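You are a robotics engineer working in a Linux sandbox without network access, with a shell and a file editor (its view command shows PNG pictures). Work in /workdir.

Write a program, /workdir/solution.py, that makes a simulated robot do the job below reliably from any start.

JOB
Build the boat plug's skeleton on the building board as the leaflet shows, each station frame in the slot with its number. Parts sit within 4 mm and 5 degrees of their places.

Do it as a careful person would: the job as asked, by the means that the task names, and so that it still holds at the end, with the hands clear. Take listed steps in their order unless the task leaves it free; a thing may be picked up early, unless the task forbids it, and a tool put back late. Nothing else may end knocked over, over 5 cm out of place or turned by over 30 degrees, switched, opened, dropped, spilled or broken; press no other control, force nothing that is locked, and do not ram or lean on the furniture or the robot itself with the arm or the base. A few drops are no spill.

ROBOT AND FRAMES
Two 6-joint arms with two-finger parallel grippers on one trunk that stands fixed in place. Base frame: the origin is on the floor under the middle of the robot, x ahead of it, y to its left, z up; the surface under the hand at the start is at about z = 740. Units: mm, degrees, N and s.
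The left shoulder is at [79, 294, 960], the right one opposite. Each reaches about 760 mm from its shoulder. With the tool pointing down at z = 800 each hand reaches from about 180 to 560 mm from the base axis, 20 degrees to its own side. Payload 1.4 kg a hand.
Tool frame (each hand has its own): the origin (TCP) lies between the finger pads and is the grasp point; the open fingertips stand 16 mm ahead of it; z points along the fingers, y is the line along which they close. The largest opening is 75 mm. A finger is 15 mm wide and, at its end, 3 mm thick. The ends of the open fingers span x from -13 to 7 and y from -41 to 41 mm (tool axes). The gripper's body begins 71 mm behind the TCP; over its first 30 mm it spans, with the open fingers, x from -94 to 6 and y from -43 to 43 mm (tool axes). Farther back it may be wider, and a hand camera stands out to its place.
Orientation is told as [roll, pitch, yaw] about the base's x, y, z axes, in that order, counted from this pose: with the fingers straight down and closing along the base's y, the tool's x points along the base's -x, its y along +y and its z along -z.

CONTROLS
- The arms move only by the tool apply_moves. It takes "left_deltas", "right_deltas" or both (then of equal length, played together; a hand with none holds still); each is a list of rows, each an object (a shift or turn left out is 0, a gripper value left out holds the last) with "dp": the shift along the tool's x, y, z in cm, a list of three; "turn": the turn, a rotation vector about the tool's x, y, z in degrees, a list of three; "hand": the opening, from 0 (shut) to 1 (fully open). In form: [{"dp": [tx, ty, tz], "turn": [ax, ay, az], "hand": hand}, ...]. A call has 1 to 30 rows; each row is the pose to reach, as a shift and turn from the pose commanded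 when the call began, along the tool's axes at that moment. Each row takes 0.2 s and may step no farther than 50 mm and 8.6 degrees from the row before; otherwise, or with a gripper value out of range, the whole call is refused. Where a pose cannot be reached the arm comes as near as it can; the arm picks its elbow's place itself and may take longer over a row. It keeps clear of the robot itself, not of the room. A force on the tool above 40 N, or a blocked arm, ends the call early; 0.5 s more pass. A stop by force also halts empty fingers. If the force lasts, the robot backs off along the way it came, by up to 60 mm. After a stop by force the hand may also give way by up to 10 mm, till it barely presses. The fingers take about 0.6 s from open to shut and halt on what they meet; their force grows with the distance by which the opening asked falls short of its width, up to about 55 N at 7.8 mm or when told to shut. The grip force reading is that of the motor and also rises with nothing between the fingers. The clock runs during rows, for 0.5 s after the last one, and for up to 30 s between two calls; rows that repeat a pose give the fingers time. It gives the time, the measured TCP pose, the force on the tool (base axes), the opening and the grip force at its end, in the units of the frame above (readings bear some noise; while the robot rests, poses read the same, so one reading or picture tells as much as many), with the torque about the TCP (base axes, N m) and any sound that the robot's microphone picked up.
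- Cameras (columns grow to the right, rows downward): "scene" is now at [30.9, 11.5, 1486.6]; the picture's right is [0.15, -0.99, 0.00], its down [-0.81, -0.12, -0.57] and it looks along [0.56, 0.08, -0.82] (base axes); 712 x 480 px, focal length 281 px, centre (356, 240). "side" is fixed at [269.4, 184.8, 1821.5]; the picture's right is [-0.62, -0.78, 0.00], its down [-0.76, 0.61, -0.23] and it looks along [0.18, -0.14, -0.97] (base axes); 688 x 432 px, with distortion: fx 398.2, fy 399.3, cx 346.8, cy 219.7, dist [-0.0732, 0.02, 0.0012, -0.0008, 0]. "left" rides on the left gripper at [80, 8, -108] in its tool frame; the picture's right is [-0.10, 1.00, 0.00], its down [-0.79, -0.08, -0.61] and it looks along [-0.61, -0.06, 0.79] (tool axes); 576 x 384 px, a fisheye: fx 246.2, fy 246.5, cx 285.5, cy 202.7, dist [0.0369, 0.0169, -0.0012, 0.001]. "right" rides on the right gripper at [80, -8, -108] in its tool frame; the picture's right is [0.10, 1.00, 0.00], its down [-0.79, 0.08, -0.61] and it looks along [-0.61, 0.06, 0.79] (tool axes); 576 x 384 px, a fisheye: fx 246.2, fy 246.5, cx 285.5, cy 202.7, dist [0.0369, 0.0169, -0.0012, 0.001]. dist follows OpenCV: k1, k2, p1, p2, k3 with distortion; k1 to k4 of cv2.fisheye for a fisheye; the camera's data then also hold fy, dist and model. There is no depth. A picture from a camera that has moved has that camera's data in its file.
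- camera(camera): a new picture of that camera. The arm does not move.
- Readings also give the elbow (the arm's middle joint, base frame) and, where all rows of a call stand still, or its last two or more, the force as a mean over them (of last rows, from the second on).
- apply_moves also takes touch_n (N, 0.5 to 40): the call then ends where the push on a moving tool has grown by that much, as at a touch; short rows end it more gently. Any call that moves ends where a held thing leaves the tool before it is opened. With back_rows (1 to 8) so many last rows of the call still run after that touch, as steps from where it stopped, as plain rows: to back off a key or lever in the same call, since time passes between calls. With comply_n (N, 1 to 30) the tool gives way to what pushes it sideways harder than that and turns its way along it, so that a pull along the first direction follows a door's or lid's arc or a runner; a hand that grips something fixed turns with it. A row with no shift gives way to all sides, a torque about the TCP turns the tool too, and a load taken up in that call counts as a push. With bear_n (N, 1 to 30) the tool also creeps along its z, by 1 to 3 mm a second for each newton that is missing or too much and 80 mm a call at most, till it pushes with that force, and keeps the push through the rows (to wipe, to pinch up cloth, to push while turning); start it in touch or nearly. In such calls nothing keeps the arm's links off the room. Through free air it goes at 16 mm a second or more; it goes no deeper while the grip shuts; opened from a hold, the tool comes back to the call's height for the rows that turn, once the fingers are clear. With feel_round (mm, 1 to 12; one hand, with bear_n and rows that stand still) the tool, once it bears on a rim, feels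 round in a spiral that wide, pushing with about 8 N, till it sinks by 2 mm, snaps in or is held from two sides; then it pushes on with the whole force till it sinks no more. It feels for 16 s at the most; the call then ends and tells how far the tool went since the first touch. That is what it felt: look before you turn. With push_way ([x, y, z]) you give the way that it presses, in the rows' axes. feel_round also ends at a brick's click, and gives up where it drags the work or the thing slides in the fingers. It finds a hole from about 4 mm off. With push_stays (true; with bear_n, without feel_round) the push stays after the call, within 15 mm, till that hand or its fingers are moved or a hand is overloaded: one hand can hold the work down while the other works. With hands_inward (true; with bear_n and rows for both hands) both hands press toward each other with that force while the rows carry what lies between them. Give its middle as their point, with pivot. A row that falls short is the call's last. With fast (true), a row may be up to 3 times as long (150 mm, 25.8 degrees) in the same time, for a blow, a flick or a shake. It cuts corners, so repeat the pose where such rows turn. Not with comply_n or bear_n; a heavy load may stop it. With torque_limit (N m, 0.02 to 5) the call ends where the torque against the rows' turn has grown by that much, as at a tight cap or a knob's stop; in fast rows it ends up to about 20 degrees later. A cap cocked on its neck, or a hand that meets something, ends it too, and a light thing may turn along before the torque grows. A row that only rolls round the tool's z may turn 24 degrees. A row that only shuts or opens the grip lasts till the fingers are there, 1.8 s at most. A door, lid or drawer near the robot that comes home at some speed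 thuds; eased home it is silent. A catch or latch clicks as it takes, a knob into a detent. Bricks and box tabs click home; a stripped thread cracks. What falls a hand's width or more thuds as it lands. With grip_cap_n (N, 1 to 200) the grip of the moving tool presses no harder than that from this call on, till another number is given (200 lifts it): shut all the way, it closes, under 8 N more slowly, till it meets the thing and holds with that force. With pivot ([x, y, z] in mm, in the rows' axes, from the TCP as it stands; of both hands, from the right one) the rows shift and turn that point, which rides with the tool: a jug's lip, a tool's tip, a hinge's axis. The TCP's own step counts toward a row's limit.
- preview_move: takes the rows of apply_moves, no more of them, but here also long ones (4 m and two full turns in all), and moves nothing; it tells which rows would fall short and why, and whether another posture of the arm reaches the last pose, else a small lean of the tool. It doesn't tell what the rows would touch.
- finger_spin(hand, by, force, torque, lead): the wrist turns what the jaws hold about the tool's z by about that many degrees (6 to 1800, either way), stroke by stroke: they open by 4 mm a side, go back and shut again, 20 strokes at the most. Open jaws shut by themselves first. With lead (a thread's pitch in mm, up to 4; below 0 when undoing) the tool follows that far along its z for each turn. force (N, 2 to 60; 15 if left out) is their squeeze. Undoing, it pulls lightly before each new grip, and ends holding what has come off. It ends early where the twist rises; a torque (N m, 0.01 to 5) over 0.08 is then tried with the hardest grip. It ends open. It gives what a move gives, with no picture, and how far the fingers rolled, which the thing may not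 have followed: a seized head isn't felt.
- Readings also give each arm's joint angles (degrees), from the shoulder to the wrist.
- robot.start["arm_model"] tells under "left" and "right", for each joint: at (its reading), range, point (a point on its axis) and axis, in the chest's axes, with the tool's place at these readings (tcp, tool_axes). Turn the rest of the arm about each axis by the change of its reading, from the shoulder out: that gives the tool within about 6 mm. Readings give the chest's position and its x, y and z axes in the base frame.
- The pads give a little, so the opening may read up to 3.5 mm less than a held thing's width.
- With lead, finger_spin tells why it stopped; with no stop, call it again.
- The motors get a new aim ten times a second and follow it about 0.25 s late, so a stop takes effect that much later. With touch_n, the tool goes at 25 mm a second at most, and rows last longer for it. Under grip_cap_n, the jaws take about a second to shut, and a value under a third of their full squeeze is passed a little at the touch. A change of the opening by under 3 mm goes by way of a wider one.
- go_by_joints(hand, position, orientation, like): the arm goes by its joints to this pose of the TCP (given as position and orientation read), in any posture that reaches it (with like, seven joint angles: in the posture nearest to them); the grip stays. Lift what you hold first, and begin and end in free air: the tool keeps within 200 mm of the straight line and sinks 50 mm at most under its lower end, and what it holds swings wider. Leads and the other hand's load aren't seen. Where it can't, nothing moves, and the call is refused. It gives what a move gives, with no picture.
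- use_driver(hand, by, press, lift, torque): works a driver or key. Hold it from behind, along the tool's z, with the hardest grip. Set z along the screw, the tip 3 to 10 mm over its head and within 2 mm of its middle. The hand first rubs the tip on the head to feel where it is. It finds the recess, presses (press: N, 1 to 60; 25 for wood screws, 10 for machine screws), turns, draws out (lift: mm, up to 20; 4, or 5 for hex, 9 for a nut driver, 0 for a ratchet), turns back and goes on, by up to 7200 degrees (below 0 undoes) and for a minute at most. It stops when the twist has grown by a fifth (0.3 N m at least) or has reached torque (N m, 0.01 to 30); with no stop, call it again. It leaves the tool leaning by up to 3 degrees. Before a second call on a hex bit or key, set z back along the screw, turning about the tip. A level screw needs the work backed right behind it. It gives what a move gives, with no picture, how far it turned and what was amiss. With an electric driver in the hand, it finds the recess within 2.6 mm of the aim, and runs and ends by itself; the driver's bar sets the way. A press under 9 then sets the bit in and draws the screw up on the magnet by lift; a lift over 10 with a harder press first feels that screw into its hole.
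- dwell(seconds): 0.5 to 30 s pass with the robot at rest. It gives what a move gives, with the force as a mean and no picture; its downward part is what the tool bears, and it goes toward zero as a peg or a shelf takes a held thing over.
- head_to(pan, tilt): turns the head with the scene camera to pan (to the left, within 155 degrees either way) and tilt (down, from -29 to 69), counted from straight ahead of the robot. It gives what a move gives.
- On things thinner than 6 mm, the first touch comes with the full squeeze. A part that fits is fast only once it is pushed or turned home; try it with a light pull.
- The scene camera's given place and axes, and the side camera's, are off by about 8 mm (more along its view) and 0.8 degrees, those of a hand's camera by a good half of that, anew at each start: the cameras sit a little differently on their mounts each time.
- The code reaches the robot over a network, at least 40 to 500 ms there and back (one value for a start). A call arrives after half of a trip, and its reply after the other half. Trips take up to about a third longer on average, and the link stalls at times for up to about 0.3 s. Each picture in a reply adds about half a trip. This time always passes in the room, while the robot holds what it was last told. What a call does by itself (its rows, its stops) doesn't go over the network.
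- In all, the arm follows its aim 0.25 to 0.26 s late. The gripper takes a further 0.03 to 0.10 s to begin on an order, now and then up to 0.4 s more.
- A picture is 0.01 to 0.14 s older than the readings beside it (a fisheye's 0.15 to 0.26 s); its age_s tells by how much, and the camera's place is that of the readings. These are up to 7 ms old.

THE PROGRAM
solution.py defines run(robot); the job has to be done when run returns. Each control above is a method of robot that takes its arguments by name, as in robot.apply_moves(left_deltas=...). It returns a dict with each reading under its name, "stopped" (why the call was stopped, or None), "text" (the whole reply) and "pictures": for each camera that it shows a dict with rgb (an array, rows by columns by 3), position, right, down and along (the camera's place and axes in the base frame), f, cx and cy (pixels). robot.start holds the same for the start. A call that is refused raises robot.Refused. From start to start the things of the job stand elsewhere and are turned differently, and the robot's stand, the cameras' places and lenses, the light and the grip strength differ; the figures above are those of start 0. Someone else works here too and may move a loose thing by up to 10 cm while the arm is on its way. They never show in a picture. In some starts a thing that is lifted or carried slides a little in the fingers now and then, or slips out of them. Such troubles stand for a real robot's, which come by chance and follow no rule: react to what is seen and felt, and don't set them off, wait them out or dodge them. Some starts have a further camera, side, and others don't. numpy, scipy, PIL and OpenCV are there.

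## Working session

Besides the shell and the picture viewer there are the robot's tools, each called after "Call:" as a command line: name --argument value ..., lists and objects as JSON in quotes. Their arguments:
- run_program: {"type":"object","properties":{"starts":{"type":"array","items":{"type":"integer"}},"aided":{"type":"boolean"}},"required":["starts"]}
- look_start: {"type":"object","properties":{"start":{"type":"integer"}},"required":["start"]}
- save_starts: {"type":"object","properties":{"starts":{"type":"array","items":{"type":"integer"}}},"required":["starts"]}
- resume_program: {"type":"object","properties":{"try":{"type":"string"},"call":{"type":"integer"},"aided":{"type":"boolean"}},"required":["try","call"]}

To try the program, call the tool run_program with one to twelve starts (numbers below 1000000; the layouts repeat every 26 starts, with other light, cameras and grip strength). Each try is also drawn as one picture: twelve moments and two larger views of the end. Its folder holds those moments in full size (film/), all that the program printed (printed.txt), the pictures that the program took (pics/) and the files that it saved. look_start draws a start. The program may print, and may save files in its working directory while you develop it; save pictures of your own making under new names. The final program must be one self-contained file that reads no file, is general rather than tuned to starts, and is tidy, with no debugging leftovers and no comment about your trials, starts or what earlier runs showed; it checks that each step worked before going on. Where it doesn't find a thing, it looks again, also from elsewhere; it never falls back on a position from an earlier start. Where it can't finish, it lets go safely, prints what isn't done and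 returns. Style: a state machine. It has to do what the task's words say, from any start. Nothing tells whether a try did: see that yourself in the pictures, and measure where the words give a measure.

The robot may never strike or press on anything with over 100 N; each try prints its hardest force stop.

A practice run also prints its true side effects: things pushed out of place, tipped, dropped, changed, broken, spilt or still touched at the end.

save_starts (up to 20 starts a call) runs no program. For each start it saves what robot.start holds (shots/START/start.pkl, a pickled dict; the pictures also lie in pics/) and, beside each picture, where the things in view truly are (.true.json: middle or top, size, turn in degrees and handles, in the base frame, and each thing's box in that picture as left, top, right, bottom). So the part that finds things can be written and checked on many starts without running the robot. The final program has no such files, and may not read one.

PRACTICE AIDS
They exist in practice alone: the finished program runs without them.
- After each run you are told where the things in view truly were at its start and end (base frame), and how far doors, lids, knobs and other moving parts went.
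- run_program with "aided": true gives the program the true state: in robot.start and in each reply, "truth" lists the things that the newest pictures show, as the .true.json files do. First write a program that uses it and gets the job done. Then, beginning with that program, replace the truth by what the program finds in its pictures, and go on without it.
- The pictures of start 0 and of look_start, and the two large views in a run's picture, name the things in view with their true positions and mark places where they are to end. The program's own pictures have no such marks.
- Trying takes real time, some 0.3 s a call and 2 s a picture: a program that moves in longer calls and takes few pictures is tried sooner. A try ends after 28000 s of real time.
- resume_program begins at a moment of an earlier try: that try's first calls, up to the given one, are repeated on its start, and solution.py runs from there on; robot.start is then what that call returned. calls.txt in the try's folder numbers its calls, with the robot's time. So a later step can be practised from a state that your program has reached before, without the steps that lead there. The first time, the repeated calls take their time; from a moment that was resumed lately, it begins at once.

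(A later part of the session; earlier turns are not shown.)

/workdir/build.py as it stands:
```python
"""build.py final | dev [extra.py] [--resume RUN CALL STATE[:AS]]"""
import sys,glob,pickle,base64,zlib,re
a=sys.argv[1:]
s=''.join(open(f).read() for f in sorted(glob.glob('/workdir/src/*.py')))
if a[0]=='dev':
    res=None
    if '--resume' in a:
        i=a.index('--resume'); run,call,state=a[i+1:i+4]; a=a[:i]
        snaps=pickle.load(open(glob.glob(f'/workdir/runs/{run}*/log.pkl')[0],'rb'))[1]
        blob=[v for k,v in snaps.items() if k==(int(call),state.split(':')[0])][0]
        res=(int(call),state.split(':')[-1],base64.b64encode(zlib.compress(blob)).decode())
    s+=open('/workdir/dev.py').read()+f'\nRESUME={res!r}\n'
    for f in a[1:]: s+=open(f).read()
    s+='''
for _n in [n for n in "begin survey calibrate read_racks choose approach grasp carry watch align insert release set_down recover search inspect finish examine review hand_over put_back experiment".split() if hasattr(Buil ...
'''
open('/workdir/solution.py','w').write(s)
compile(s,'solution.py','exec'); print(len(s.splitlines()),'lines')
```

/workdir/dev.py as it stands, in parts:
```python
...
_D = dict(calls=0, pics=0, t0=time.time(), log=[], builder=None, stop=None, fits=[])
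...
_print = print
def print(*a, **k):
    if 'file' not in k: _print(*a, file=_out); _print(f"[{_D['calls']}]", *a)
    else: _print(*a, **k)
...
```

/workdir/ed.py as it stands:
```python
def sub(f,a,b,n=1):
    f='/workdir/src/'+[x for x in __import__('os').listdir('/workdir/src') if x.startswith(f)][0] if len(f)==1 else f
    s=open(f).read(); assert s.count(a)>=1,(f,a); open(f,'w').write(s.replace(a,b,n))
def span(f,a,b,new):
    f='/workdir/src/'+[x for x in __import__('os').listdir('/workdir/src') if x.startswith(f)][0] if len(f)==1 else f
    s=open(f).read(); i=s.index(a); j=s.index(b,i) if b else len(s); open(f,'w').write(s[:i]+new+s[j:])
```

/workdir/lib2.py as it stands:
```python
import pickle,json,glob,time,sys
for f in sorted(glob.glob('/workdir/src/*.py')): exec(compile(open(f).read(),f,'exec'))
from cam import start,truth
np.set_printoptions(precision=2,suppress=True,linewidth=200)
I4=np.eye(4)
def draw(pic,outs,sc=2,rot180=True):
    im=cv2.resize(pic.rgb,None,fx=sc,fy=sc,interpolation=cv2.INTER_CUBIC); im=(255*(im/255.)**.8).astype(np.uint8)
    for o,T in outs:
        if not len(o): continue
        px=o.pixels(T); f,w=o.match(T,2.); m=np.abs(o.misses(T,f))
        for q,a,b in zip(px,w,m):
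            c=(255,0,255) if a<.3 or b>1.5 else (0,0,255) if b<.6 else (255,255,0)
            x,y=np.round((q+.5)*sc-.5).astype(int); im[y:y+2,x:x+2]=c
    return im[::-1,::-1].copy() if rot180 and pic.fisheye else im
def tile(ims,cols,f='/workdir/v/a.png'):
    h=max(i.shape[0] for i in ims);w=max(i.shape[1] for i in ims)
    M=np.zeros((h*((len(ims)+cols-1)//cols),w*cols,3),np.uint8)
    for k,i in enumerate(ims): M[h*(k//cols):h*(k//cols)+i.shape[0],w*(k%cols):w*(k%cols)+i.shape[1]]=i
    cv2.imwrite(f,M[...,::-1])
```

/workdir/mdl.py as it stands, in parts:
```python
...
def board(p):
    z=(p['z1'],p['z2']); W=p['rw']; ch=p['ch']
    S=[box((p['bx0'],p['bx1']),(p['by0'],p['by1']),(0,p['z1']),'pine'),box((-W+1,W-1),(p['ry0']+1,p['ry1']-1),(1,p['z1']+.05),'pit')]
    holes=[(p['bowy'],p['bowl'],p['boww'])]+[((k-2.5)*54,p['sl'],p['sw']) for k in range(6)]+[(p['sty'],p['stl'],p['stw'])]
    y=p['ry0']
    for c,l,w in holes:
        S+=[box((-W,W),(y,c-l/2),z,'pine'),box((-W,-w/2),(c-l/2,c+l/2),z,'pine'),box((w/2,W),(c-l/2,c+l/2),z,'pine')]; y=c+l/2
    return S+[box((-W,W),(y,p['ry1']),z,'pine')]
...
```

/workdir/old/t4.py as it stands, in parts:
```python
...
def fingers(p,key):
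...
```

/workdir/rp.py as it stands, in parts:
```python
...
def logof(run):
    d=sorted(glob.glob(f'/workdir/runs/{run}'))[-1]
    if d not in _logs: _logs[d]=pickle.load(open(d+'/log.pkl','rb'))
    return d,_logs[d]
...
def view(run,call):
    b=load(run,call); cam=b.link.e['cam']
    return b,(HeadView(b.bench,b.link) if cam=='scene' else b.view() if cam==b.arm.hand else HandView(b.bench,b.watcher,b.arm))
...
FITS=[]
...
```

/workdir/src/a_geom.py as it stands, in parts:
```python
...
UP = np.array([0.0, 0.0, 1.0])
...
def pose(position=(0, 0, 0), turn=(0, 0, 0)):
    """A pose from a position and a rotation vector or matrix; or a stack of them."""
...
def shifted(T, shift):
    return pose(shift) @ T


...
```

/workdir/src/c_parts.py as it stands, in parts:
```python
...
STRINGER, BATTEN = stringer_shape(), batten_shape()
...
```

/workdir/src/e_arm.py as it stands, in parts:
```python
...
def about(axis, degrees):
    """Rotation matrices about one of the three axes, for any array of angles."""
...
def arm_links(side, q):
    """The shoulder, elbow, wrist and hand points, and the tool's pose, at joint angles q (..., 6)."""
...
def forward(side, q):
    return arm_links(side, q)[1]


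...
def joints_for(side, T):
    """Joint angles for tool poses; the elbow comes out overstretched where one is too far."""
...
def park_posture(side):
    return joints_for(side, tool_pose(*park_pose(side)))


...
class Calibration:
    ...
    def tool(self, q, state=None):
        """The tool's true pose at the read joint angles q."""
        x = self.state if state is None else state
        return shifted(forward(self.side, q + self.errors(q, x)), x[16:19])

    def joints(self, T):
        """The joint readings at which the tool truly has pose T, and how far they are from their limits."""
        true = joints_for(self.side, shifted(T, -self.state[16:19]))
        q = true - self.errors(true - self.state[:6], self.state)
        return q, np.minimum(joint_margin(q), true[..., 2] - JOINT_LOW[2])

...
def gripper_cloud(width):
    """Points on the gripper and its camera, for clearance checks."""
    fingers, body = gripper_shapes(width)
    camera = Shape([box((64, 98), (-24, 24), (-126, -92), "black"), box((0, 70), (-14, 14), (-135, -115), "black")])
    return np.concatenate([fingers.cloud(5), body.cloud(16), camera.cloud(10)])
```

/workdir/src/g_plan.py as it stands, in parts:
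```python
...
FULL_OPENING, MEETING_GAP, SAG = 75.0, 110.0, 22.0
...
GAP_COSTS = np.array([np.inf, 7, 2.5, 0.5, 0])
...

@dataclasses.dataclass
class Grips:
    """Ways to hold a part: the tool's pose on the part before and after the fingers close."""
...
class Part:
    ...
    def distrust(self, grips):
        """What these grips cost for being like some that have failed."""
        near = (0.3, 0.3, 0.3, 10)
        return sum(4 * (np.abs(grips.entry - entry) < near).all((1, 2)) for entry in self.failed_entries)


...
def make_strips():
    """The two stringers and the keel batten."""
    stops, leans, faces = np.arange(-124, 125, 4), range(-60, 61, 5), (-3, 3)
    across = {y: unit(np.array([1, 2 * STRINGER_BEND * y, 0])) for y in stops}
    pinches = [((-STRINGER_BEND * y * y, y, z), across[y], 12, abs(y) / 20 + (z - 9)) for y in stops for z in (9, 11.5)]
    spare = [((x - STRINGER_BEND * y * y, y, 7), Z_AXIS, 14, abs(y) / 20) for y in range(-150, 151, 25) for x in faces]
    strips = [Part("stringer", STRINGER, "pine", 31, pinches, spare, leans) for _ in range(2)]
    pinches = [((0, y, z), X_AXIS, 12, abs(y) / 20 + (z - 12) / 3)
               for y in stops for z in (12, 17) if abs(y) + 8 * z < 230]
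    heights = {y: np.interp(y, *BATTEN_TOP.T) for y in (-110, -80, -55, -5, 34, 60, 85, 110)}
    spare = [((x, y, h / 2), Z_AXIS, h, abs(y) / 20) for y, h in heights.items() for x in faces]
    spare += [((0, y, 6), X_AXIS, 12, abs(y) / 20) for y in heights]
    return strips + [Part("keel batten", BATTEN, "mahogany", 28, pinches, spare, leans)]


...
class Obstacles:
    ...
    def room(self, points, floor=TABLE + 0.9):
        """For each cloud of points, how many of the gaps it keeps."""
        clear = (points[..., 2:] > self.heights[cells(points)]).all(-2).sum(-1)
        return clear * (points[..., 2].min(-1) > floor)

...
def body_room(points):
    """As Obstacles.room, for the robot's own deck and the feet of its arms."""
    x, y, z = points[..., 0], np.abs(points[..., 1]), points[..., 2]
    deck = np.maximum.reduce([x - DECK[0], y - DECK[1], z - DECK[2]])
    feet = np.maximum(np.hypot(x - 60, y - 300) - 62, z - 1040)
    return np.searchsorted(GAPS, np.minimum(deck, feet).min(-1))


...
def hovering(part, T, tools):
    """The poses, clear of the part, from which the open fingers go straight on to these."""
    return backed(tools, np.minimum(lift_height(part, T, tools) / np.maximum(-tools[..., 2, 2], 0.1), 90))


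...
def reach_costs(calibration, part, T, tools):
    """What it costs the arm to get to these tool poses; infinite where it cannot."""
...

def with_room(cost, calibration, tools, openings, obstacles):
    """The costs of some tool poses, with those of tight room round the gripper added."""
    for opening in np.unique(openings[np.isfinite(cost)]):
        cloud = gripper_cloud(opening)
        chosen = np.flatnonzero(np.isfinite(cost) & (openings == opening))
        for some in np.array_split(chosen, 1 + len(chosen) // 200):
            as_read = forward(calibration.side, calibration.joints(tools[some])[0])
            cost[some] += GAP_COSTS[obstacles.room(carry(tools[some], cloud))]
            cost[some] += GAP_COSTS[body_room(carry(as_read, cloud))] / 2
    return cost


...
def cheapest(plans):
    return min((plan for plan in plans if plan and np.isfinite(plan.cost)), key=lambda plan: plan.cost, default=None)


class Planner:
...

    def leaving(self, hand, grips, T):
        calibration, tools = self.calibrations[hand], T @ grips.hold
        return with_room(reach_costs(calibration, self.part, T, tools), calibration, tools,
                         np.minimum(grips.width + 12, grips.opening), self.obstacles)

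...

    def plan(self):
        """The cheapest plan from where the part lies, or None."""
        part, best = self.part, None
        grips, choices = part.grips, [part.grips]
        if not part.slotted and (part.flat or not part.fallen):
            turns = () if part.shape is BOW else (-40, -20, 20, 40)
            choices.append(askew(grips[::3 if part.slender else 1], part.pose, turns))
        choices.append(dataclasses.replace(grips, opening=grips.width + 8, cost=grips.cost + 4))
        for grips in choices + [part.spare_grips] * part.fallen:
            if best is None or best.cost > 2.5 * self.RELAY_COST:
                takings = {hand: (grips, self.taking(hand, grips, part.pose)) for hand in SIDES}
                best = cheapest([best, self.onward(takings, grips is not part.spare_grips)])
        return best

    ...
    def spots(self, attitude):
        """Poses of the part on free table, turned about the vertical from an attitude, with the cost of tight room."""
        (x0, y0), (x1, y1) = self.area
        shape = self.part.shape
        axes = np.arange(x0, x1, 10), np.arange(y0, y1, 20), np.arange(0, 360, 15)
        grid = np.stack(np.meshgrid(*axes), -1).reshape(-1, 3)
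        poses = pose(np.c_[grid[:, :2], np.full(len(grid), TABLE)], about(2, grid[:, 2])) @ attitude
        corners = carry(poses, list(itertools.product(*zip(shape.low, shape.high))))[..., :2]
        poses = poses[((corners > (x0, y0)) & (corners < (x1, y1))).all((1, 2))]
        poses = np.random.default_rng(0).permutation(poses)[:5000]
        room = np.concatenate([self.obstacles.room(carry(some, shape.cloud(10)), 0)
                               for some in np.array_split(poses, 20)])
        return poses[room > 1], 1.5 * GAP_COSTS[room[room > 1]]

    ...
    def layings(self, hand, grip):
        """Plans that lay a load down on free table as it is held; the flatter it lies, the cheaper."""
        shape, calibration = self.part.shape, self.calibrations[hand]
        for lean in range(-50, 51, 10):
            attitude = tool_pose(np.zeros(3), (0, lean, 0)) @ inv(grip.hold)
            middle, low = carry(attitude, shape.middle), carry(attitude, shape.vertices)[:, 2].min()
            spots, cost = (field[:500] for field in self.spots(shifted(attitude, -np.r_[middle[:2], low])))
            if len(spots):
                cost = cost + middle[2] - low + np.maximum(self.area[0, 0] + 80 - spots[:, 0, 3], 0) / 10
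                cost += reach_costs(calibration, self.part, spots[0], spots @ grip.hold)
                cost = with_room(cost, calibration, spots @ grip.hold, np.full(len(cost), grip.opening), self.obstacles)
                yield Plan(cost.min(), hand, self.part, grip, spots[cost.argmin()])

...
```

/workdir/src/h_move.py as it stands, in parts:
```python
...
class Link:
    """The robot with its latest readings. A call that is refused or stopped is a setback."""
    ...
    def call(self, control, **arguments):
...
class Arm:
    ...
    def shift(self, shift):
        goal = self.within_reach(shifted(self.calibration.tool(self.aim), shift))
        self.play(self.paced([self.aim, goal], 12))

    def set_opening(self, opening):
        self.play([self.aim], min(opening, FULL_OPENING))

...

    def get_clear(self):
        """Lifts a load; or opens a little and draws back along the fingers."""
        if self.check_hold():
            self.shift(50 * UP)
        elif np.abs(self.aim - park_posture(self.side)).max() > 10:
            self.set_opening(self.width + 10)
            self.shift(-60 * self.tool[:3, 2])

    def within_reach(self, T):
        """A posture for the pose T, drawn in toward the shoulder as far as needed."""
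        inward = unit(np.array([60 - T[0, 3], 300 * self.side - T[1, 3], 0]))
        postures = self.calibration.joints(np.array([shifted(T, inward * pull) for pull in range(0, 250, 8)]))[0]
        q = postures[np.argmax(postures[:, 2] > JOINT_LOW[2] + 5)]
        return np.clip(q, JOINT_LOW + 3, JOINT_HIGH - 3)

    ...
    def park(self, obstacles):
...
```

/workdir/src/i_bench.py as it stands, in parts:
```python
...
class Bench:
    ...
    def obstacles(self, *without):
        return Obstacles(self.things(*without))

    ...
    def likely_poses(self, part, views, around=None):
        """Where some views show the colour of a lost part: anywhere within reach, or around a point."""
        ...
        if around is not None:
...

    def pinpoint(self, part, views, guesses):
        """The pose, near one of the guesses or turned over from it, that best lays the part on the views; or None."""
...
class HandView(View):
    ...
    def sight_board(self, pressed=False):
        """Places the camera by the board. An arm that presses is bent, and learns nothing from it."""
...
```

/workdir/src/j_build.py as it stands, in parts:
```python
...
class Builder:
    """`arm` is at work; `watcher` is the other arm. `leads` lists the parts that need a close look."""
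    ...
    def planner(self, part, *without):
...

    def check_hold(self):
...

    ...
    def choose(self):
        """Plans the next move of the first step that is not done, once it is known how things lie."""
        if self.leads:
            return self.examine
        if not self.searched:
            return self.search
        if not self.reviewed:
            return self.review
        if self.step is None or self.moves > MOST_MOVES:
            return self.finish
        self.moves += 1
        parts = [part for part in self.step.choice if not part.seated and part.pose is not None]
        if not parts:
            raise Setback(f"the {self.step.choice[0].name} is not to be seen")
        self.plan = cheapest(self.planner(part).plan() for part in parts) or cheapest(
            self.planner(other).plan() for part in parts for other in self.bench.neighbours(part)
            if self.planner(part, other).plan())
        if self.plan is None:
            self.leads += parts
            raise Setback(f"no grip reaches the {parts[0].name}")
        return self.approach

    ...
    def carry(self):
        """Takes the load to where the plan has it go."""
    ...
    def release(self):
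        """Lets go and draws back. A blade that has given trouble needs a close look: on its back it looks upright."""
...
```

```bash
cd /workdir && cat > xe.py <<'E'

_c2 = Link.call
def _loud(self, control, **k):
    r = _c2(self, control, **k)
    rows = k.get('left_deltas') or k.get('right_deltas') or []
    _print(_D['calls'], control, len(rows), self.readings['left_joint angles'], self.readings['left_position'], r['text'].split('\n')[0][:330])
    return r
Link.call = _loud
def experiment(self):
    arm = self.arm
    try:
        self.release()
    except Setback as e: _print(e)
    for what in ('up', 'up', 'park'):
        try:
            arm.aim = arm.posture
            arm.shift(40 * UP) if what == 'up' else arm.park(self.bench.obstacles())
        except Setback as e: _print(what, e)
Builder.experiment = experiment
E
python3 build.py dev xe.py --resume 034_start93 177 release:experiment
```

```text
2655 lines
```

Call:
resume_program --try "034_start93" --call 177 --aided true

```text
start 93: the program ran to its end; ended at 373 s after 6 calls; force stops 0; side effects: none; picture: runs/035_start93/film.png
truly, at the start (base frame, mm): first station frame middle [540.0, -395.0, 782.0], turned -90.0 degrees; second station frame middle [540.0, 245.0, 786.0], turned -90.0 degrees; third station frame middle [540.0, -445.0, 789.0], turned -90.0 degrees; fourth station frame middle [540.0, 345.0, 789.0], turned -90.0 degrees; fifth station frame middle [540.0, -345.0, 788.0], turned -90.0 degrees; sixth station frame middle [540.0, 295.0, 784.0], turned -90.0 degrees; stern block middle [381.0, 211.0, 773.0], turned 74.0 degrees; bow block middle [347.0, -309.0, 773.0], turned 139.0 degrees; curved stringer middle [369.0, -50.0, 747.0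], turned -90.0 degrees; curved stringer middle [313.0, -60.0, 747.0], turned -93.0 degrees; keel fin middle [371.0, -436.0, 767.0], turned -79.0 degrees; rudder middle [369.0, 366.0, 761.0], turned 145.0 degrees; keel batten middle [418.0, -64.0, 760.0], turned -88.0 degrees
truly, at the end (base frame, mm): first station frame middle [371.0, 196.0, 773.0], turned -150.0 degrees; second station frame middle [540.0, 245.0, 786.0], turned -90.0 degrees; third station frame middle [540.0, -445.0, 789.0], turned -90.0 degrees; fourth station frame middle [540.0, 345.0, 789.0], turned -90.0 degrees; fifth station frame middle [540.0, -345.0, 788.0], turned -90.0 degrees; sixth station frame middle [540.0, 295.0, 784.0], turned -90.0 degrees; stern block middle [540.0, 133.0, 791.0], turned -90.0 degrees; bow block middle [540.0, -243.0, 791.0], turned -90.0 degrees; curved stringer middle [369.0, -50.0, 747.0], turned -90.0 degrees; curved stringer middle [313.0, -60.0, 747.0], turned -93.0 degrees; keel fin middle [371.0, -436.0, 767.0], turned -79.0 degrees; rudder middle [369.0, 366.0, 761.0], turned 145.0 degrees; keel batten middle [418.0, -64.0, 760.0], turned -88.0 degrees
178 apply_moves 1 [45.0, 22.2, 0.0, 155.1, -32.9, 156.8, 49.6] [347.6, 209.7, 807.3] t: 367.3
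179 apply_moves 11 [57.8, 16.6, 0.0, 147.8, 8.9, 161.0, 80.5] [304.9, 180.0, 824.5] t: 369.5
180 apply_moves 2 [57.8, 16.6, 0.0, 147.7, 9.6, 161.0, 81.0] [303.9, 181.3, 824.4] t: 370.5
181 apply_moves 4 [57.8, 16.6, 0.0, 147.7, 9.6, 161.0, 81.0] [303.9, 181.2, 824.5] t: 371.3
182 apply_moves 4 [57.8, 16.6, 0.0, 147.7, 9.6, 161.0, 81.0] [303.9, 181.2, 824.5] t: 372.0
183 apply_moves 8 [57.8, 16.6, 0.0, 147.7, 9.6, 161.0, 81.0] [304.0, 181.1, 824.6] t: 373.3
park the left arm fell short
[183] calls 183 pics 0 real 11
```

```bash
cd /workdir && cat > xe.py <<'E'

_c2 = Link.call
def _loud(self, control, **k):
    r = _c2(self, control, **k)
    _print(_D['calls'], control, self.readings['left_joint angles'], self.readings['left_position'], ' / '.join(l for l in r['text'].split('\n') if not l.startswith(('left_', 'right_', 'chest', 'head')))[:600])
    return r
Link.call = _loud
def experiment(self):
    arm = self.arm
    try:
        self.release()
    except Setback as e: _print(e)
    arm.aim = arm.posture
    T = forward(1, arm.aim)
    for name, v in (('up', (0, 0, 30)), ('ahead', (30, 0, 0)), ('left', (0, 30, 0)), ('right', (0, -30, 0))):
        r = self.link.robot.preview_move(left_deltas=[{'dp': (T[:3, :3].T @ v / 10).tolist()}])
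        _print(name, r['text'][:500])
    try:
        arm.shift(40 * UP)
    except Setback as e: _print(e)
    try:
        r = self.link.readings
        self.link.call('go_by_joints', hand='left', position=(np.array(r['left_position']) + (0, 0, 90)).tolist(), orientation=r['left_orientation'])
        arm.aim = arm.posture
        arm.shift(40 * UP)
    except Setback as e: _print(e)
Builder.experiment = experiment
E
python3 build.py dev xe.py --resume 034_start93 177 release:experiment
```

```text
2663 lines
```

Call:
resume_program --try "034_start93" --call 177 --aided true

```text
start 93: the program ran to its end; ended at 370 s after 9 calls; force stops 0; side effects: none; picture: runs/036_start93/film.png
truly, at the start (base frame, mm): first station frame middle [540.0, -395.0, 782.0], turned -90.0 degrees; second station frame middle [540.0, 245.0, 786.0], turned -90.0 degrees; third station frame middle [540.0, -445.0, 789.0], turned -90.0 degrees; fourth station frame middle [540.0, 345.0, 789.0], turned -90.0 degrees; fifth station frame middle [540.0, -345.0, 788.0], turned -90.0 degrees; sixth station frame middle [540.0, 295.0, 784.0], turned -90.0 degrees; stern block middle [381.0, 211.0, 773.0], turned 74.0 degrees; bow block middle [347.0, -309.0, 773.0], turned 139.0 degrees; curved stringer middle [369.0, -50.0, 747.0], turned -90.0 degrees; curved stringer middle [313.0, -60.0, 747.0], turned -93.0 degrees; keel fin middle [371.0, -436.0, 767.0], turned -79.0 degrees; rudder middle [369.0, 366.0, 761.0], turned 145.0 degrees; keel batten middle [418.0, -64.0, 760.0], turned -88.0 degrees
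truly, at the end (base frame, mm): first station frame middle [371.0, 196.0, 773.0], turned -150.0 degrees; second station frame middle [540.0, 245.0, 786.0], turned -90.0 degrees; third station frame middle [540.0, -445.0, 789.0], turned -90.0 degrees; fourth station frame middle [540.0, 345.0, 789.0], turned -90.0 degrees; fifth station frame middle [540.0, -345.0, 788.0], turned -90.0 degrees; sixth station frame middle [540.0, 295.0, 784.0], turned -90.0 degrees; stern block middle [540.0, 133.0, 791.0], turned -90.0 degrees; bow block middle [540.0, -243.0, 791.0], turned -90.0 degrees; curved stringer middle [369.0, -50.0, 747.0], turned -90.0 degrees; curved stringer middle [313.0, -60.0, 747.0], turned -93.0 degrees; keel fin middle [371.0, -436.0, 767.0], turned -79.0 degrees; rudder middle [369.0, 366.0, 761.0], turned 145.0 degrees; keel batten middle [418.0, -64.0, 760.0], turned -88.0 degrees
178 apply_moves [45.0, 22.2, 0.0, 155.1, -32.9, 156.8, 49.6] [347.6, 209.7, 807.3] t: 366.3 / left joints allow a turn about the tool's z of: [140.0, -70.0]
179 apply_moves [57.8, 16.6, 0.0, 147.9, 8.3, 161.2, 80.2] [305.1, 180.2, 824.6] t: 368.5 / left hand out of reach, approached as far as the arm can: row 8 (row 8: the arm would meet the robot's body; short by 6.0 mm and 0.0 degrees) / left joints allow a turn about the tool's z of: [0.0, -30.0]
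180 apply_moves [57.8, 16.6, 0.0, 148.0, 8.5, 161.2, 80.4] [304.9, 180.6, 824.7] t: 369.3 / left hand out of reach, approached as far as the arm can: row 1 (row 1: the arm would meet the robot's body; short by 7.0 mm and 0.0 degrees) / left joints allow a turn about the tool's z of: [0.0, -30.0]
up left hand would fall short: row 1 (row 1: the arm would meet the robot's body; short by 30.0 mm and 0.0 degrees; no clear posture reaches the last pose from here; it does with the tool turned by [-2.0, 11.0, 10.0] degrees about the base axes)
ahead every row is in reach
left left hand would fall short: row 1 (row 1: the arm would meet the robot's body; short by 21.0 mm and 0.0 degrees; another posture of the arm reaches the last pose)
right every row is in reach
181 apply_moves [57.8, 16.6, 0.0, 148.0, 8.5, 161.2, 80.4] [304.9, 180.6, 824.7] t: 370.2 / left hand out of reach, approached as far as the arm can: row 1 (row 1: the arm would meet the robot's body; short by 10.0 mm and 0.0 degrees) / left joints allow a turn about the tool's z of: [0.0, -30.0]
go_by_joints was refused: it found no way there; nothing moved
[181] calls 181 pics 0 real 8
```

```bash
cd /workdir && python3 - <<'E'
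exec(open('lib2.py').read())
q=np.array([57.8,16.6,148.0,8.5,161.2,80.4]); T=forward(1,q)
def show(n,q):
    P,T=arm_links(1,q); print(n,q.round(),'elbow',P[1].round(),'wrist',P[2].round(),'hand',P[3].round(),'cam',carry(T,np.array([80,8,-108.])).round(),'body',carry(T,np.array([-44,0,-120.])).round())
show('here',q)
for n,v in (('up',(0,0,10)),('left',(0,10,0)),('back',-10*T[:3,2]),('ahead',(30,0,0)),('right',(0,-30,0))):
    show(n,joints_for(1,shifted(T,np.array(v,float))))
show('rel',np.array([45.0, 22.2, 155.1, -32.9, 156.8, 49.6]))
print(T[:3,:3].round(2))
E
grep -n "def gripper_shapes" -A22 src/e_arm.py
```

```text
here [ 58.  17. 148.   8. 161.  80.] elbow [ 111.  219. 1213.] wrist [176. 115. 993.] hand [181. 108. 919.] cam [188. 127. 784.] body [219. 130. 904.]
up [ 58.  14. 148.  12. 161.  80.] elbow [ 105.  229. 1216.] wrist [ 176.  115. 1003.] hand [181. 108. 929.] cam [188. 127. 794.] body [219. 130. 914.]
left [ 56.  15. 151.   3. 161.  76.] elbow [ 108.  227. 1215.] wrist [173. 129. 992.] hand [181. 118. 919.] cam [188. 137. 784.] body [219. 140. 904.]
back [ 60.  17. 146.  17. 161.  88.] elbow [ 108.  216. 1213.] wrist [173. 103. 996.] hand [173. 103. 922.] cam [180. 122. 787.] body [211. 125. 908.]
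ahead [ 52.  18. 149. -10. 160.  63.] elbow [ 122.  221. 1212.] wrist [193. 131. 987.] hand [211. 108. 919.] cam [218. 127. 784.] body [249. 130. 904.]
right [ 61.  22. 138.  23. 161.  92.] elbow [ 117.  195. 1204.] wrist [183.  73. 993.] hand [181.  78. 919.] cam [188.  97. 784.] body [219. 100. 904.]
rel [ 45.  22. 155. -33. 157.  50.] elbow [ 145.  215. 1204.] wrist [195. 165. 963.] hand [226. 134. 902.] cam [232. 154. 767.] body [263. 157. 888.]
[[-0.3  -0.49  0.82]
 [-0.12  0.87  0.47]
 [-0.95  0.04 -0.32]]
166:def gripper_shapes(width):
167-    """The fingers, and the body above them, at an opening in mm."""
168-    fingers = [([[(6, s * (width / 2 + inner), z), (6, s * (width / 2 + outer), z),
169-                  (back, s * (width / 2 + 0.4 * inner + 0.6 * outer), z), (back, s * (width / 2 + inner), z)]
170-                 for z, back, inner, outer in FINGER], "black") for s in (1, -1)]
171-    roots = [([[(8, s * (width / 2 + 1), z), (8, s * (width / 2 + 29), z),
172-                (back, s * (width / 2 + 29), z), (back, s * (width / 2 + 1), z)]
173-               for z, back in ((-48, -64), (-62, -96), (-72, -96))], "black") for s in (1, -1)]
174-    span = max(48, width / 2 + 29)
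175-    body = [box((-96, 9), (-span, span), (-100, -58), "black"), box((-80, -8), (-36, 36), (-200, -100), "black")]
176-    return Shape(fingers), Shape(roots + body)
177-
178-
179-@functools.lru_cache(64)
180-def gripper_cloud(width):
181-    """Points on the gripper and its camera, for clearance checks."""
182-    fingers, body = gripper_shapes(width)
183-    camera = Shape([box((64, 98), (-24, 24), (-126, -92), "black"), box((0, 70), (-14, 14), (-135, -115), "black")])
184-    return np.concatenate([fingers.cloud(5), body.cloud(16), camera.cloud(10)])
185-
186-
```

```bash
cd /workdir && python3 - <<'E'
exec(open('ed.py').read())
span('g','def with_room(','@dataclasses.dataclass\nclass Plan','')
span('g','    def leaving(self','    def plan(self)','''    def costs(self, hand, T, tools, openings):
        """What it costs a hand to be at some tool poses on the part at T: for reach, and for tight room."""
        calibration = self.calibrations[hand]
        cost = reach_costs(calibration, self.part, T, tools)
        for opening in np.unique(openings[np.isfinite(cost)]):
            cloud = gripper_cloud(opening)
            chosen = np.flatnonzero(np.isfinite(cost) & (openings == opening))
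            for some in np.array_split(chosen, 1 + len(chosen) // 200):
                ends = np.array([tools[some], hovering(self.part, T, tools[some])])
                as_read = forward(calibration.side, calibration.joints(ends)[0])
                cost[some] += GAP_COSTS[self.obstacles.room(carry(tools[some], cloud))]
                cost[some] += GAP_COSTS[body_room(carry(as_read, cloud)).min(0)] / 2
        return cost

    def leaving(self, hand, grips, T):
        return self.costs(hand, T, T @ grips.hold, np.minimum(grips.width + 12, grips.opening))

    def taking(self, hand, grips, T):
        return grips.cost + self.part.distrust(grips) + self.costs(hand, T, T @ grips.entry, grips.opening)

''')
sub('g','''        shape, calibration = self.part.shape, self.calibrations[hand]
        for lean in''','''        shape = self.part.shape
        for lean in''')
sub('g','''                cost += reach_costs(calibration, self.part, spots[0], spots @ grip.hold)
                cost = with_room(cost, calibration, spots @ grip.hold, np.full(len(cost), grip.opening), self.obstacles)
''','''                cost += self.costs(hand, spots[0], spots @ grip.hold, np.full(len(cost), grip.opening))
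''')
span('h','    def get_clear(self):','    def within_reach','''    def get_clear(self):
        """Lifts a load; or opens a little and draws back along the fingers. Near the deck it rises away from it."""
        way = 50 * UP
        if not self.check_hold():
            if np.abs(self.aim - park_posture(self.side)).max() <= 10:
                return
            self.set_opening(self.width + 10)
            way = -60 * self.tool[:3, 2]
        there = shifted(forward(self.side, self.posture), way)
        self.shift(way if body_room(carry(there, gripper_cloud(FULL_OPENING))) else np.array([20, 0, 50]))

''')
E
grep -n "with_room" src/*.py; awk 'length>120' src/*.py; cat h5.py | head -30; python3 build.py dev --resume 034_start93 181 recover
for s in 87 90 91 92; do echo == $s; grep -n "Setback" runs/034_start$s/dev.txt | head -5; done
```

```text
exec(open('rp.py').read())
def _desc(T):
    e = Rotation.from_matrix(T[:3, :3] @ DOWN).as_euler('xyz', degrees=True); return f'{T[:3, 3].round().astype(int)}{e.round().astype(int)}'
for run in sys.argv[1:]:
    d,(log,snaps)=logof(run); out=[]; t0=time.time(); _logs.clear()
    for (c,st),blob in snaps.items():
        if st!='approach': continue
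        b=restore(blob,Fake(log[0],d)); old=b.plan
        if not b.step or old.part.pose is None: continue
        p=b.planner(old.part).plan()
        q3=p and b.arms[p.hand].calibration.joints(p.target@p.grip.hold)[0][2]
        out.append(f"{old.part.name.replace('frame ','f')[:3]}:{old.cost:.0f}{'' if old.final else 'R'}>"+('NONE' if p is None else f"{p.cost:.0f}{'' if p.final else 'P' if p.next_grip else 'R'}/{q3:.0f}"))
    print(run,round(b.bench.board[0,3]),round(time.time()-t0),' '.join(out),flush=True)
2636 lines
== 87
232:Setback: DROPPED frame 4 left the tool.
413:Setback: DROPPED stringer left the tool.
514:Setback: the stringer is not where it was.
544:Setback: the stringer is not to be seen.
574:Setback: the stringer is not to be seen.
== 90
177:Setback: DROPPED frame 3 left the tool.
291:Setback: DROPPED frame 4 left the tool.
568:Setback: the keel batten is not where it was.
610:Setback: no grip reaches the keel batten.
635:Setback: no grip reaches the keel batten.
== 91
160:Setback: DROPPED frame 2 left the tool.
369:Setback: DROPPED frame 6 left the tool.
413:Setback: the frame 6 is not to be seen.
453:Setback: the frame 6 is not to be seen.
489:Setback: the frame 6 is not to be seen.
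== 92
133:Setback: DROPPED frame 2 left the tool.
342:Setback: DROPPED frame 6 left the tool.
441:Setback: DROPPED stringer left the tool.
488:Setback: stopped in row 8 (right hand): the force on the tool passed its limit at 45 N (the readings are from after the stop).
535:Setback: the fingers do not get round the stringer.
```

Call:
resume_program --try "034_start93" --call 181 --aided true

```text
start 93: the program ran to its end; ended at 1078 s after 371 calls; force stops 0; side effects: none; picture: runs/037_start93/film.png
truly, at the start (base frame, mm): first station frame middle [540.0, -395.0, 782.0], turned -90.0 degrees; second station frame middle [540.0, 245.0, 786.0], turned -90.0 degrees; third station frame middle [540.0, -445.0, 789.0], turned -90.0 degrees; fourth station frame middle [540.0, 345.0, 789.0], turned -90.0 degrees; fifth station frame middle [540.0, -345.0, 788.0], turned -90.0 degrees; sixth station frame middle [540.0, 295.0, 784.0], turned -90.0 degrees; stern block middle [381.0, 211.0, 773.0], turned 74.0 degrees; bow block middle [347.0, -309.0, 773.0], turned 139.0 degrees; curved stringer middle [369.0, -50.0, 747.0], turned -90.0 degrees; curved stringer middle [313.0, -60.0, 747.0], turned -93.0 degrees; keel fin middle [371.0, -436.0, 767.0], turned -79.0 degrees; rudder middle [369.0, 366.0, 761.0], turned 145.0 degrees; keel batten middle [418.0, -64.0, 760.0], turned -88.0 degrees
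truly, at the end (base frame, mm): first station frame middle [540.0, 85.0, 791.0], turned -90.0 degrees; second station frame middle [540.0, 31.0, 795.0], turned -90.0 degrees; third station frame middle [540.0, -23.0, 798.0], turned -90.0 degrees; fourth station frame middle [540.0, -77.0, 798.0], turned -90.0 degrees; fifth station frame middle [540.0, -131.0, 797.0], turned -90.0 degrees; sixth station frame middle [540.0, -185.0, 793.0], turned -90.0 degrees; stern block middle [540.0, 133.0, 791.0], turned -90.0 degrees; bow block middle [540.0, -243.0, 791.0], turned -90.0 degrees; curved stringer middle [498.0, -51.0, 806.0], turned 93.0 degrees; curved stringer middle [583.0, -50.0, 806.0], turned -93.0 degrees; keel fin middle [541.0, -54.0, 867.0], turned -90.0 degrees; rudder middle [541.0, 93.0, 846.0], turned -90.0 degrees; keel batten middle [541.0, -49.0, 831.0], turned -90.0 degrees
[552] The skeleton is built.
[552] calls 552 pics 112 real 988
```

```bash
cd /workdir && cat > h40.py <<'E'
exec(open('rp.py').read())
def track(run,key,lo=0,hi=9999):
    d,(log,snaps)=logof(run); last=None
    for e in log:
        now=sorted((tuple(t['centre']),t['yaw'],t['tilt']) for t in e['truth'] or [] if key in t['name'])
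        if now and now!=last and lo<=e['call']<=hi:
            st=max(k for k in snaps if k[0]<e['call']); print(' ',e['call'],e['cam'],st[1],now)
        last=now or last
if __name__=='__main__':
    a=sys.argv[1:]
    track(a[0],a[1],*map(int,a[2:]))
E
echo 87; python3 h40.py 034_start87 curved 345 450; sed -n "413,514p" runs/034_start87/dev.txt | grep "plan\|PINP\|likely\|confirm\|FINAL" | cut -c1-200; echo 90; python3 h40.py 034_start90 batten; python3 h40.py 034_start90 "keel fin"; sed -n "568,610p" runs/034_start90/dev.txt | grep "plan\|PINP\|likely\|confirm" | cut -c1-200; echo 91;  python3 h40.py 034_start91 first 100; python3 h40.py 034_start91 sixth 300
```

```text
87
  356 right grasp [((322.0, 0.0, 747.0), -90.0, 0), ((368.0, 0.0, 789.0), -90.0, 0)]
  364 scene survey [((313.0, 20.0, 755.0), -112.0, 43), ((322.0, 0.0, 747.0), -90.0, 0)]
  415 right grasp [((185.0, -84.0, 53.0), 71.0, 179), ((322.0, 0.0, 791.0), -90.0, 0)]
  420 right align [((185.0, -84.0, 53.0), 71.0, 180), ((582.0, -2.0, 851.0), -93.0, 1)]
  424 right insert [((185.0, -84.0, 53.0), 71.0, 180), ((583.0, -2.0, 806.0), -93.0, 0)]
  425 left insert [((185.0, -84.0, 53.0), 71.0, 180), ((584.0, -2.0, 806.0), -93.0, 0)]
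  427 right insert [((185.0, -84.0, 53.0), 71.0, 180), ((584.0, 2.0, 806.0), -93.0, 1)]
  430 right insert [((185.0, -84.0, 53.0), 71.0, 180), ((583.0, 1.0, 807.0), -93.0, 1)]
  434 left inspect [((185.0, -84.0, 53.0), 71.0, 180), ((584.0, 1.0, 806.0), -93.0, 0)]
    likely stringer 9 [(array([334.61,  29.02, 758.32]), array([-0.54, -0.06, -0.84]))]
    likely stringer 16 [(array([330.  ,  24.14, 763.45]), array([-0.35, -0.  ,  0.94]))]
    PINPOINT stringer 17 144 best [0.94 0.35 0.35 0.35] (array([334.3 ,  28.84, 757.  ]), array([ 0.69, -0.01, -0.72]), 'TRUTH curved s est-true [-0.9  1.1  2. ] tilt 43 136.4 yaw 1.5')
    plan stringer right 21.7 final [ 343 -102  758][  0 -40  78] [ 599 -107  817][  0 -40  75]
    p410 confirm stringer 0.89/135 [ 0.49  0.27  0.58 -0.13  0.17 -0.11] sd[0.21 0.63 0.33 0.11 0.27 0.07]
    >>>> FINAL stringer [ 0.12  1.27  0.19 -0.01 -0.19  0.11]
    plan stringer right 16.7 final [371 128 768][-43  -4  86] [ 520 -101  816][  0 -15 -76]
    p444 confirm stringer 0.00/131 [0. 0. 0. 0. 0. 0.] sd[1.07 1.08 1.13 1.   1.01 1.01]
90
  8 scene survey [((434.0, -32.0, 760.0), -93.0, 0)]
  272 scene survey [((453.0, -33.0, 755.0), -92.0, 60)]
  8 scene survey [((347.0, -403.0, 767.0), -99.0, 0)]
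  160 scene survey [((289.0, -400.0, 746.0), -77.0, 90)]
    likely keel batten 16 [(array([432.19, -45.98, 764.79]), array([ 0.23, -0.  ,  0.97]))]
    likely keel batten 16 [(array([442.58, -51.6 , 754.82]), array([-0.99, -0.  ,  0.11]))]
    PINPOINT keel batten 17 144 best [0.58 0.56 0.51 0.51] (array([442.52, -68.96, 750.71]), array([ 0.96, -0.  ,  0.28]), 'TRUTH keel bat est-true [ -0.3 -25.6  -4.3] tilt 60 73.8 yaw 0.3')
91
  110 right grasp [((492.0, -344.0, 814.0), -90.0, 0)]
  117 right align [((493.0, 132.0, 823.0), -91.0, 0)]
  118 left align [((493.0, 132.0, 822.0), -91.0, 0)]
  121 right insert [((492.0, 135.0, 808.0), -90.0, 1)]
  124 right insert [((490.0, 136.0, 792.0), -90.0, 1)]
  128 left inspect [((490.0, 135.0, 791.0), -90.0, 0)]
  197 right grasp [((492.0, 135.0, 794.0), -89.0, 5)]
  332 left grasp [((489.0, 345.0, 814.0), -90.0, 0)]
  342 scene survey [((130.0, 148.0, 81.0), 22.0, 0)]
```

```bash
cd /workdir && python3 - <<'E'
exec(open('ed.py').read())
sub('j','''        self.plan = cheapest(self.planner(part).plan() for part in parts) or cheapest(
''','''        parts = [part for part in parts if part.fallen] or parts
        self.plan = cheapest(self.planner(part).plan() for part in parts) or cheapest(
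''')
sub('j','''        """Plans the next move of the first step that is not done, once it is known how things lie."""
''','''        """Plans the next move of the first step that is not done, once it is known how things lie.

        Of two like parts a fallen one goes first, for it may lie on the other.
        """
''')
sub('g','for y in (-110, -80, -55, -5, 34, 60, 85, 110)}','for y in (-155, -135, -110, -80, -55, -5, 34, 60, 85, 110)}')
E
cat > h41.py <<'E'
exec(open('rp.py').read())
run='034_start90'
d,(log,snaps)=logof(run)
ex=[k[0] for k in snaps if k[1]=='examine' and k[0]>530]
for k0 in ex[:3]:
    cs=[e['call'] for e in log if e['call']>k0 and e['cam']!='scene'][:4]
    vs=[]
    for c in cs:
        b,v=view(run,c); v.sight_board(); vs.append(v)
    part=[p for p in b.bench.parts if p.name=='keel batten'][0]
    off=b.bench.board[:3,3]-(540,-50,740)
    P=b.bench.likely_poses(part,vs,carry(part.pose,part.shape.middle))
    print([(carry(T,BATTEN.middle)-off).round().tolist()+T[:3,2].round(1).tolist()+[round(T[1,1])] for T in P[:6]])
    res=[]
    for G in [P]+[[pose(np.array([453,-33,755.])+off,about(1,np.array(a))@about(2,np.array(y)))@pose(-BATTEN.middle)] for a in (60,-60) for y in (-2,178)]:
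        FITS.clear(); T=b.bench.pinpoint(part,vs,G)
        sc=np.array([f.score for f in FITS]).reshape(-1,3,4)[:,2].mean(1).max()
        part.pose=T; part.fallen=True; p=T is not None and b.planner(part).plan()
        print('  ',round(sc,2),T is not None and ((carry(T,BATTEN.middle)-off).round(),T[:3,2].round(2),round(T[1,1])),p and (p.cost,p.grip.width),flush=True)
        part.pose=P[0]
cv2.imwrite('v/a.png',np.vstack([np.hstack([cv2.imread(f"{d}/p{c:04d}.png")[::-1,::-1] for c in two]) for two in (cs[:2],cs[2:])]))
E
python3 -u h41.py
```

```text
[[453.0, -42.0, 753.0, 1.0, -0.0, -0.0, -1], [454.0, -31.0, 751.0, 1.0, -0.0, -0.0, 1], [453.0, -41.0, 753.0, 1.0, -0.0, 0.1, 1], [446.0, -25.0, 763.0, 0.4, -0.0, 0.9, -1], [452.0, -30.0, 753.0, 1.0, -0.0, -0.0, 1], [453.0, -26.0, 755.0, 0.9, -0.0, 0.4, -1]]
   0.78 (array([453., -34., 756.]), array([ 0.85, -0.03,  0.52]), 1) None
   0.77 (array([453., -34., 755.]), array([ 0.87, -0.03,  0.49]), 1) None
   0.77 (array([453., -34., 755.]), array([ 0.87, -0.03,  0.49]), 1) None
   0.41 False False
   0.41 False False
[[450.0, -53.0, 760.0, 0.8, -0.0, 0.6, -1], [452.0, -32.0, 755.0, 1.0, -0.0, 0.0, 1], [454.0, -33.0, 750.0, 1.0, -0.0, 0.0, 1], [453.0, -25.0, 751.0, 1.0, -0.0, 0.0, 1], [453.0, -43.0, 755.0, 0.9, -0.0, 0.4, 1], [453.0, -38.0, 751.0, 1.0, -0.0, -0.2, -1]]
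   0.82 (array([453., -34., 755.]), array([ 0.87, -0.03,  0.48]), 1) None
   0.82 (array([453., -32., 755.]), array([ 0.87, -0.03,  0.48]), 1) None
   0.82 (array([453., -32., 755.]), array([ 0.87, -0.03,  0.48]), 1) None
   0.48 (array([453., -49., 752.]), array([ 0.97, -0.03, -0.23]), -1) None
   0.48 (array([453., -49., 752.]), array([ 0.97, -0.03, -0.23]), -1) None
[[453.0, -34.0, 756.0, 1.0, -0.0, 0.3, 1], [453.0, -36.0, 755.0, 1.0, -0.0, 0.3, 1], [452.0, -37.0, 754.0, 1.0, -0.0, 0.3, -1], [451.0, -50.0, 759.0, 1.0, -0.0, 0.2, -1], [454.0, -34.0, 752.0, 1.0, -0.0, -0.1, -1], [449.0, -56.0, 758.0, 0.8, -0.0, 0.6, -1]]
   0.83 (array([453., -34., 755.]), array([ 0.88, -0.03,  0.48]), 1) None
   0.81 (array([453., -34., 755.]), array([ 0.88, -0.03,  0.48]), 1) None
   0.81 (array([453., -34., 755.]), array([ 0.88, -0.03,  0.48]), 1) None
   0.52 (array([451., -36., 756.]), array([ 1.  , -0.03,  0.  ]), 1) (np.float64(65.40300235021908), np.float64(15.364406779661017))
   0.52 (array([451., -36., 756.]), array([ 1.  , -0.03,  0.  ]), 1) (np.float64(65.40300235021967), np.float64(15.364406779661017))
```

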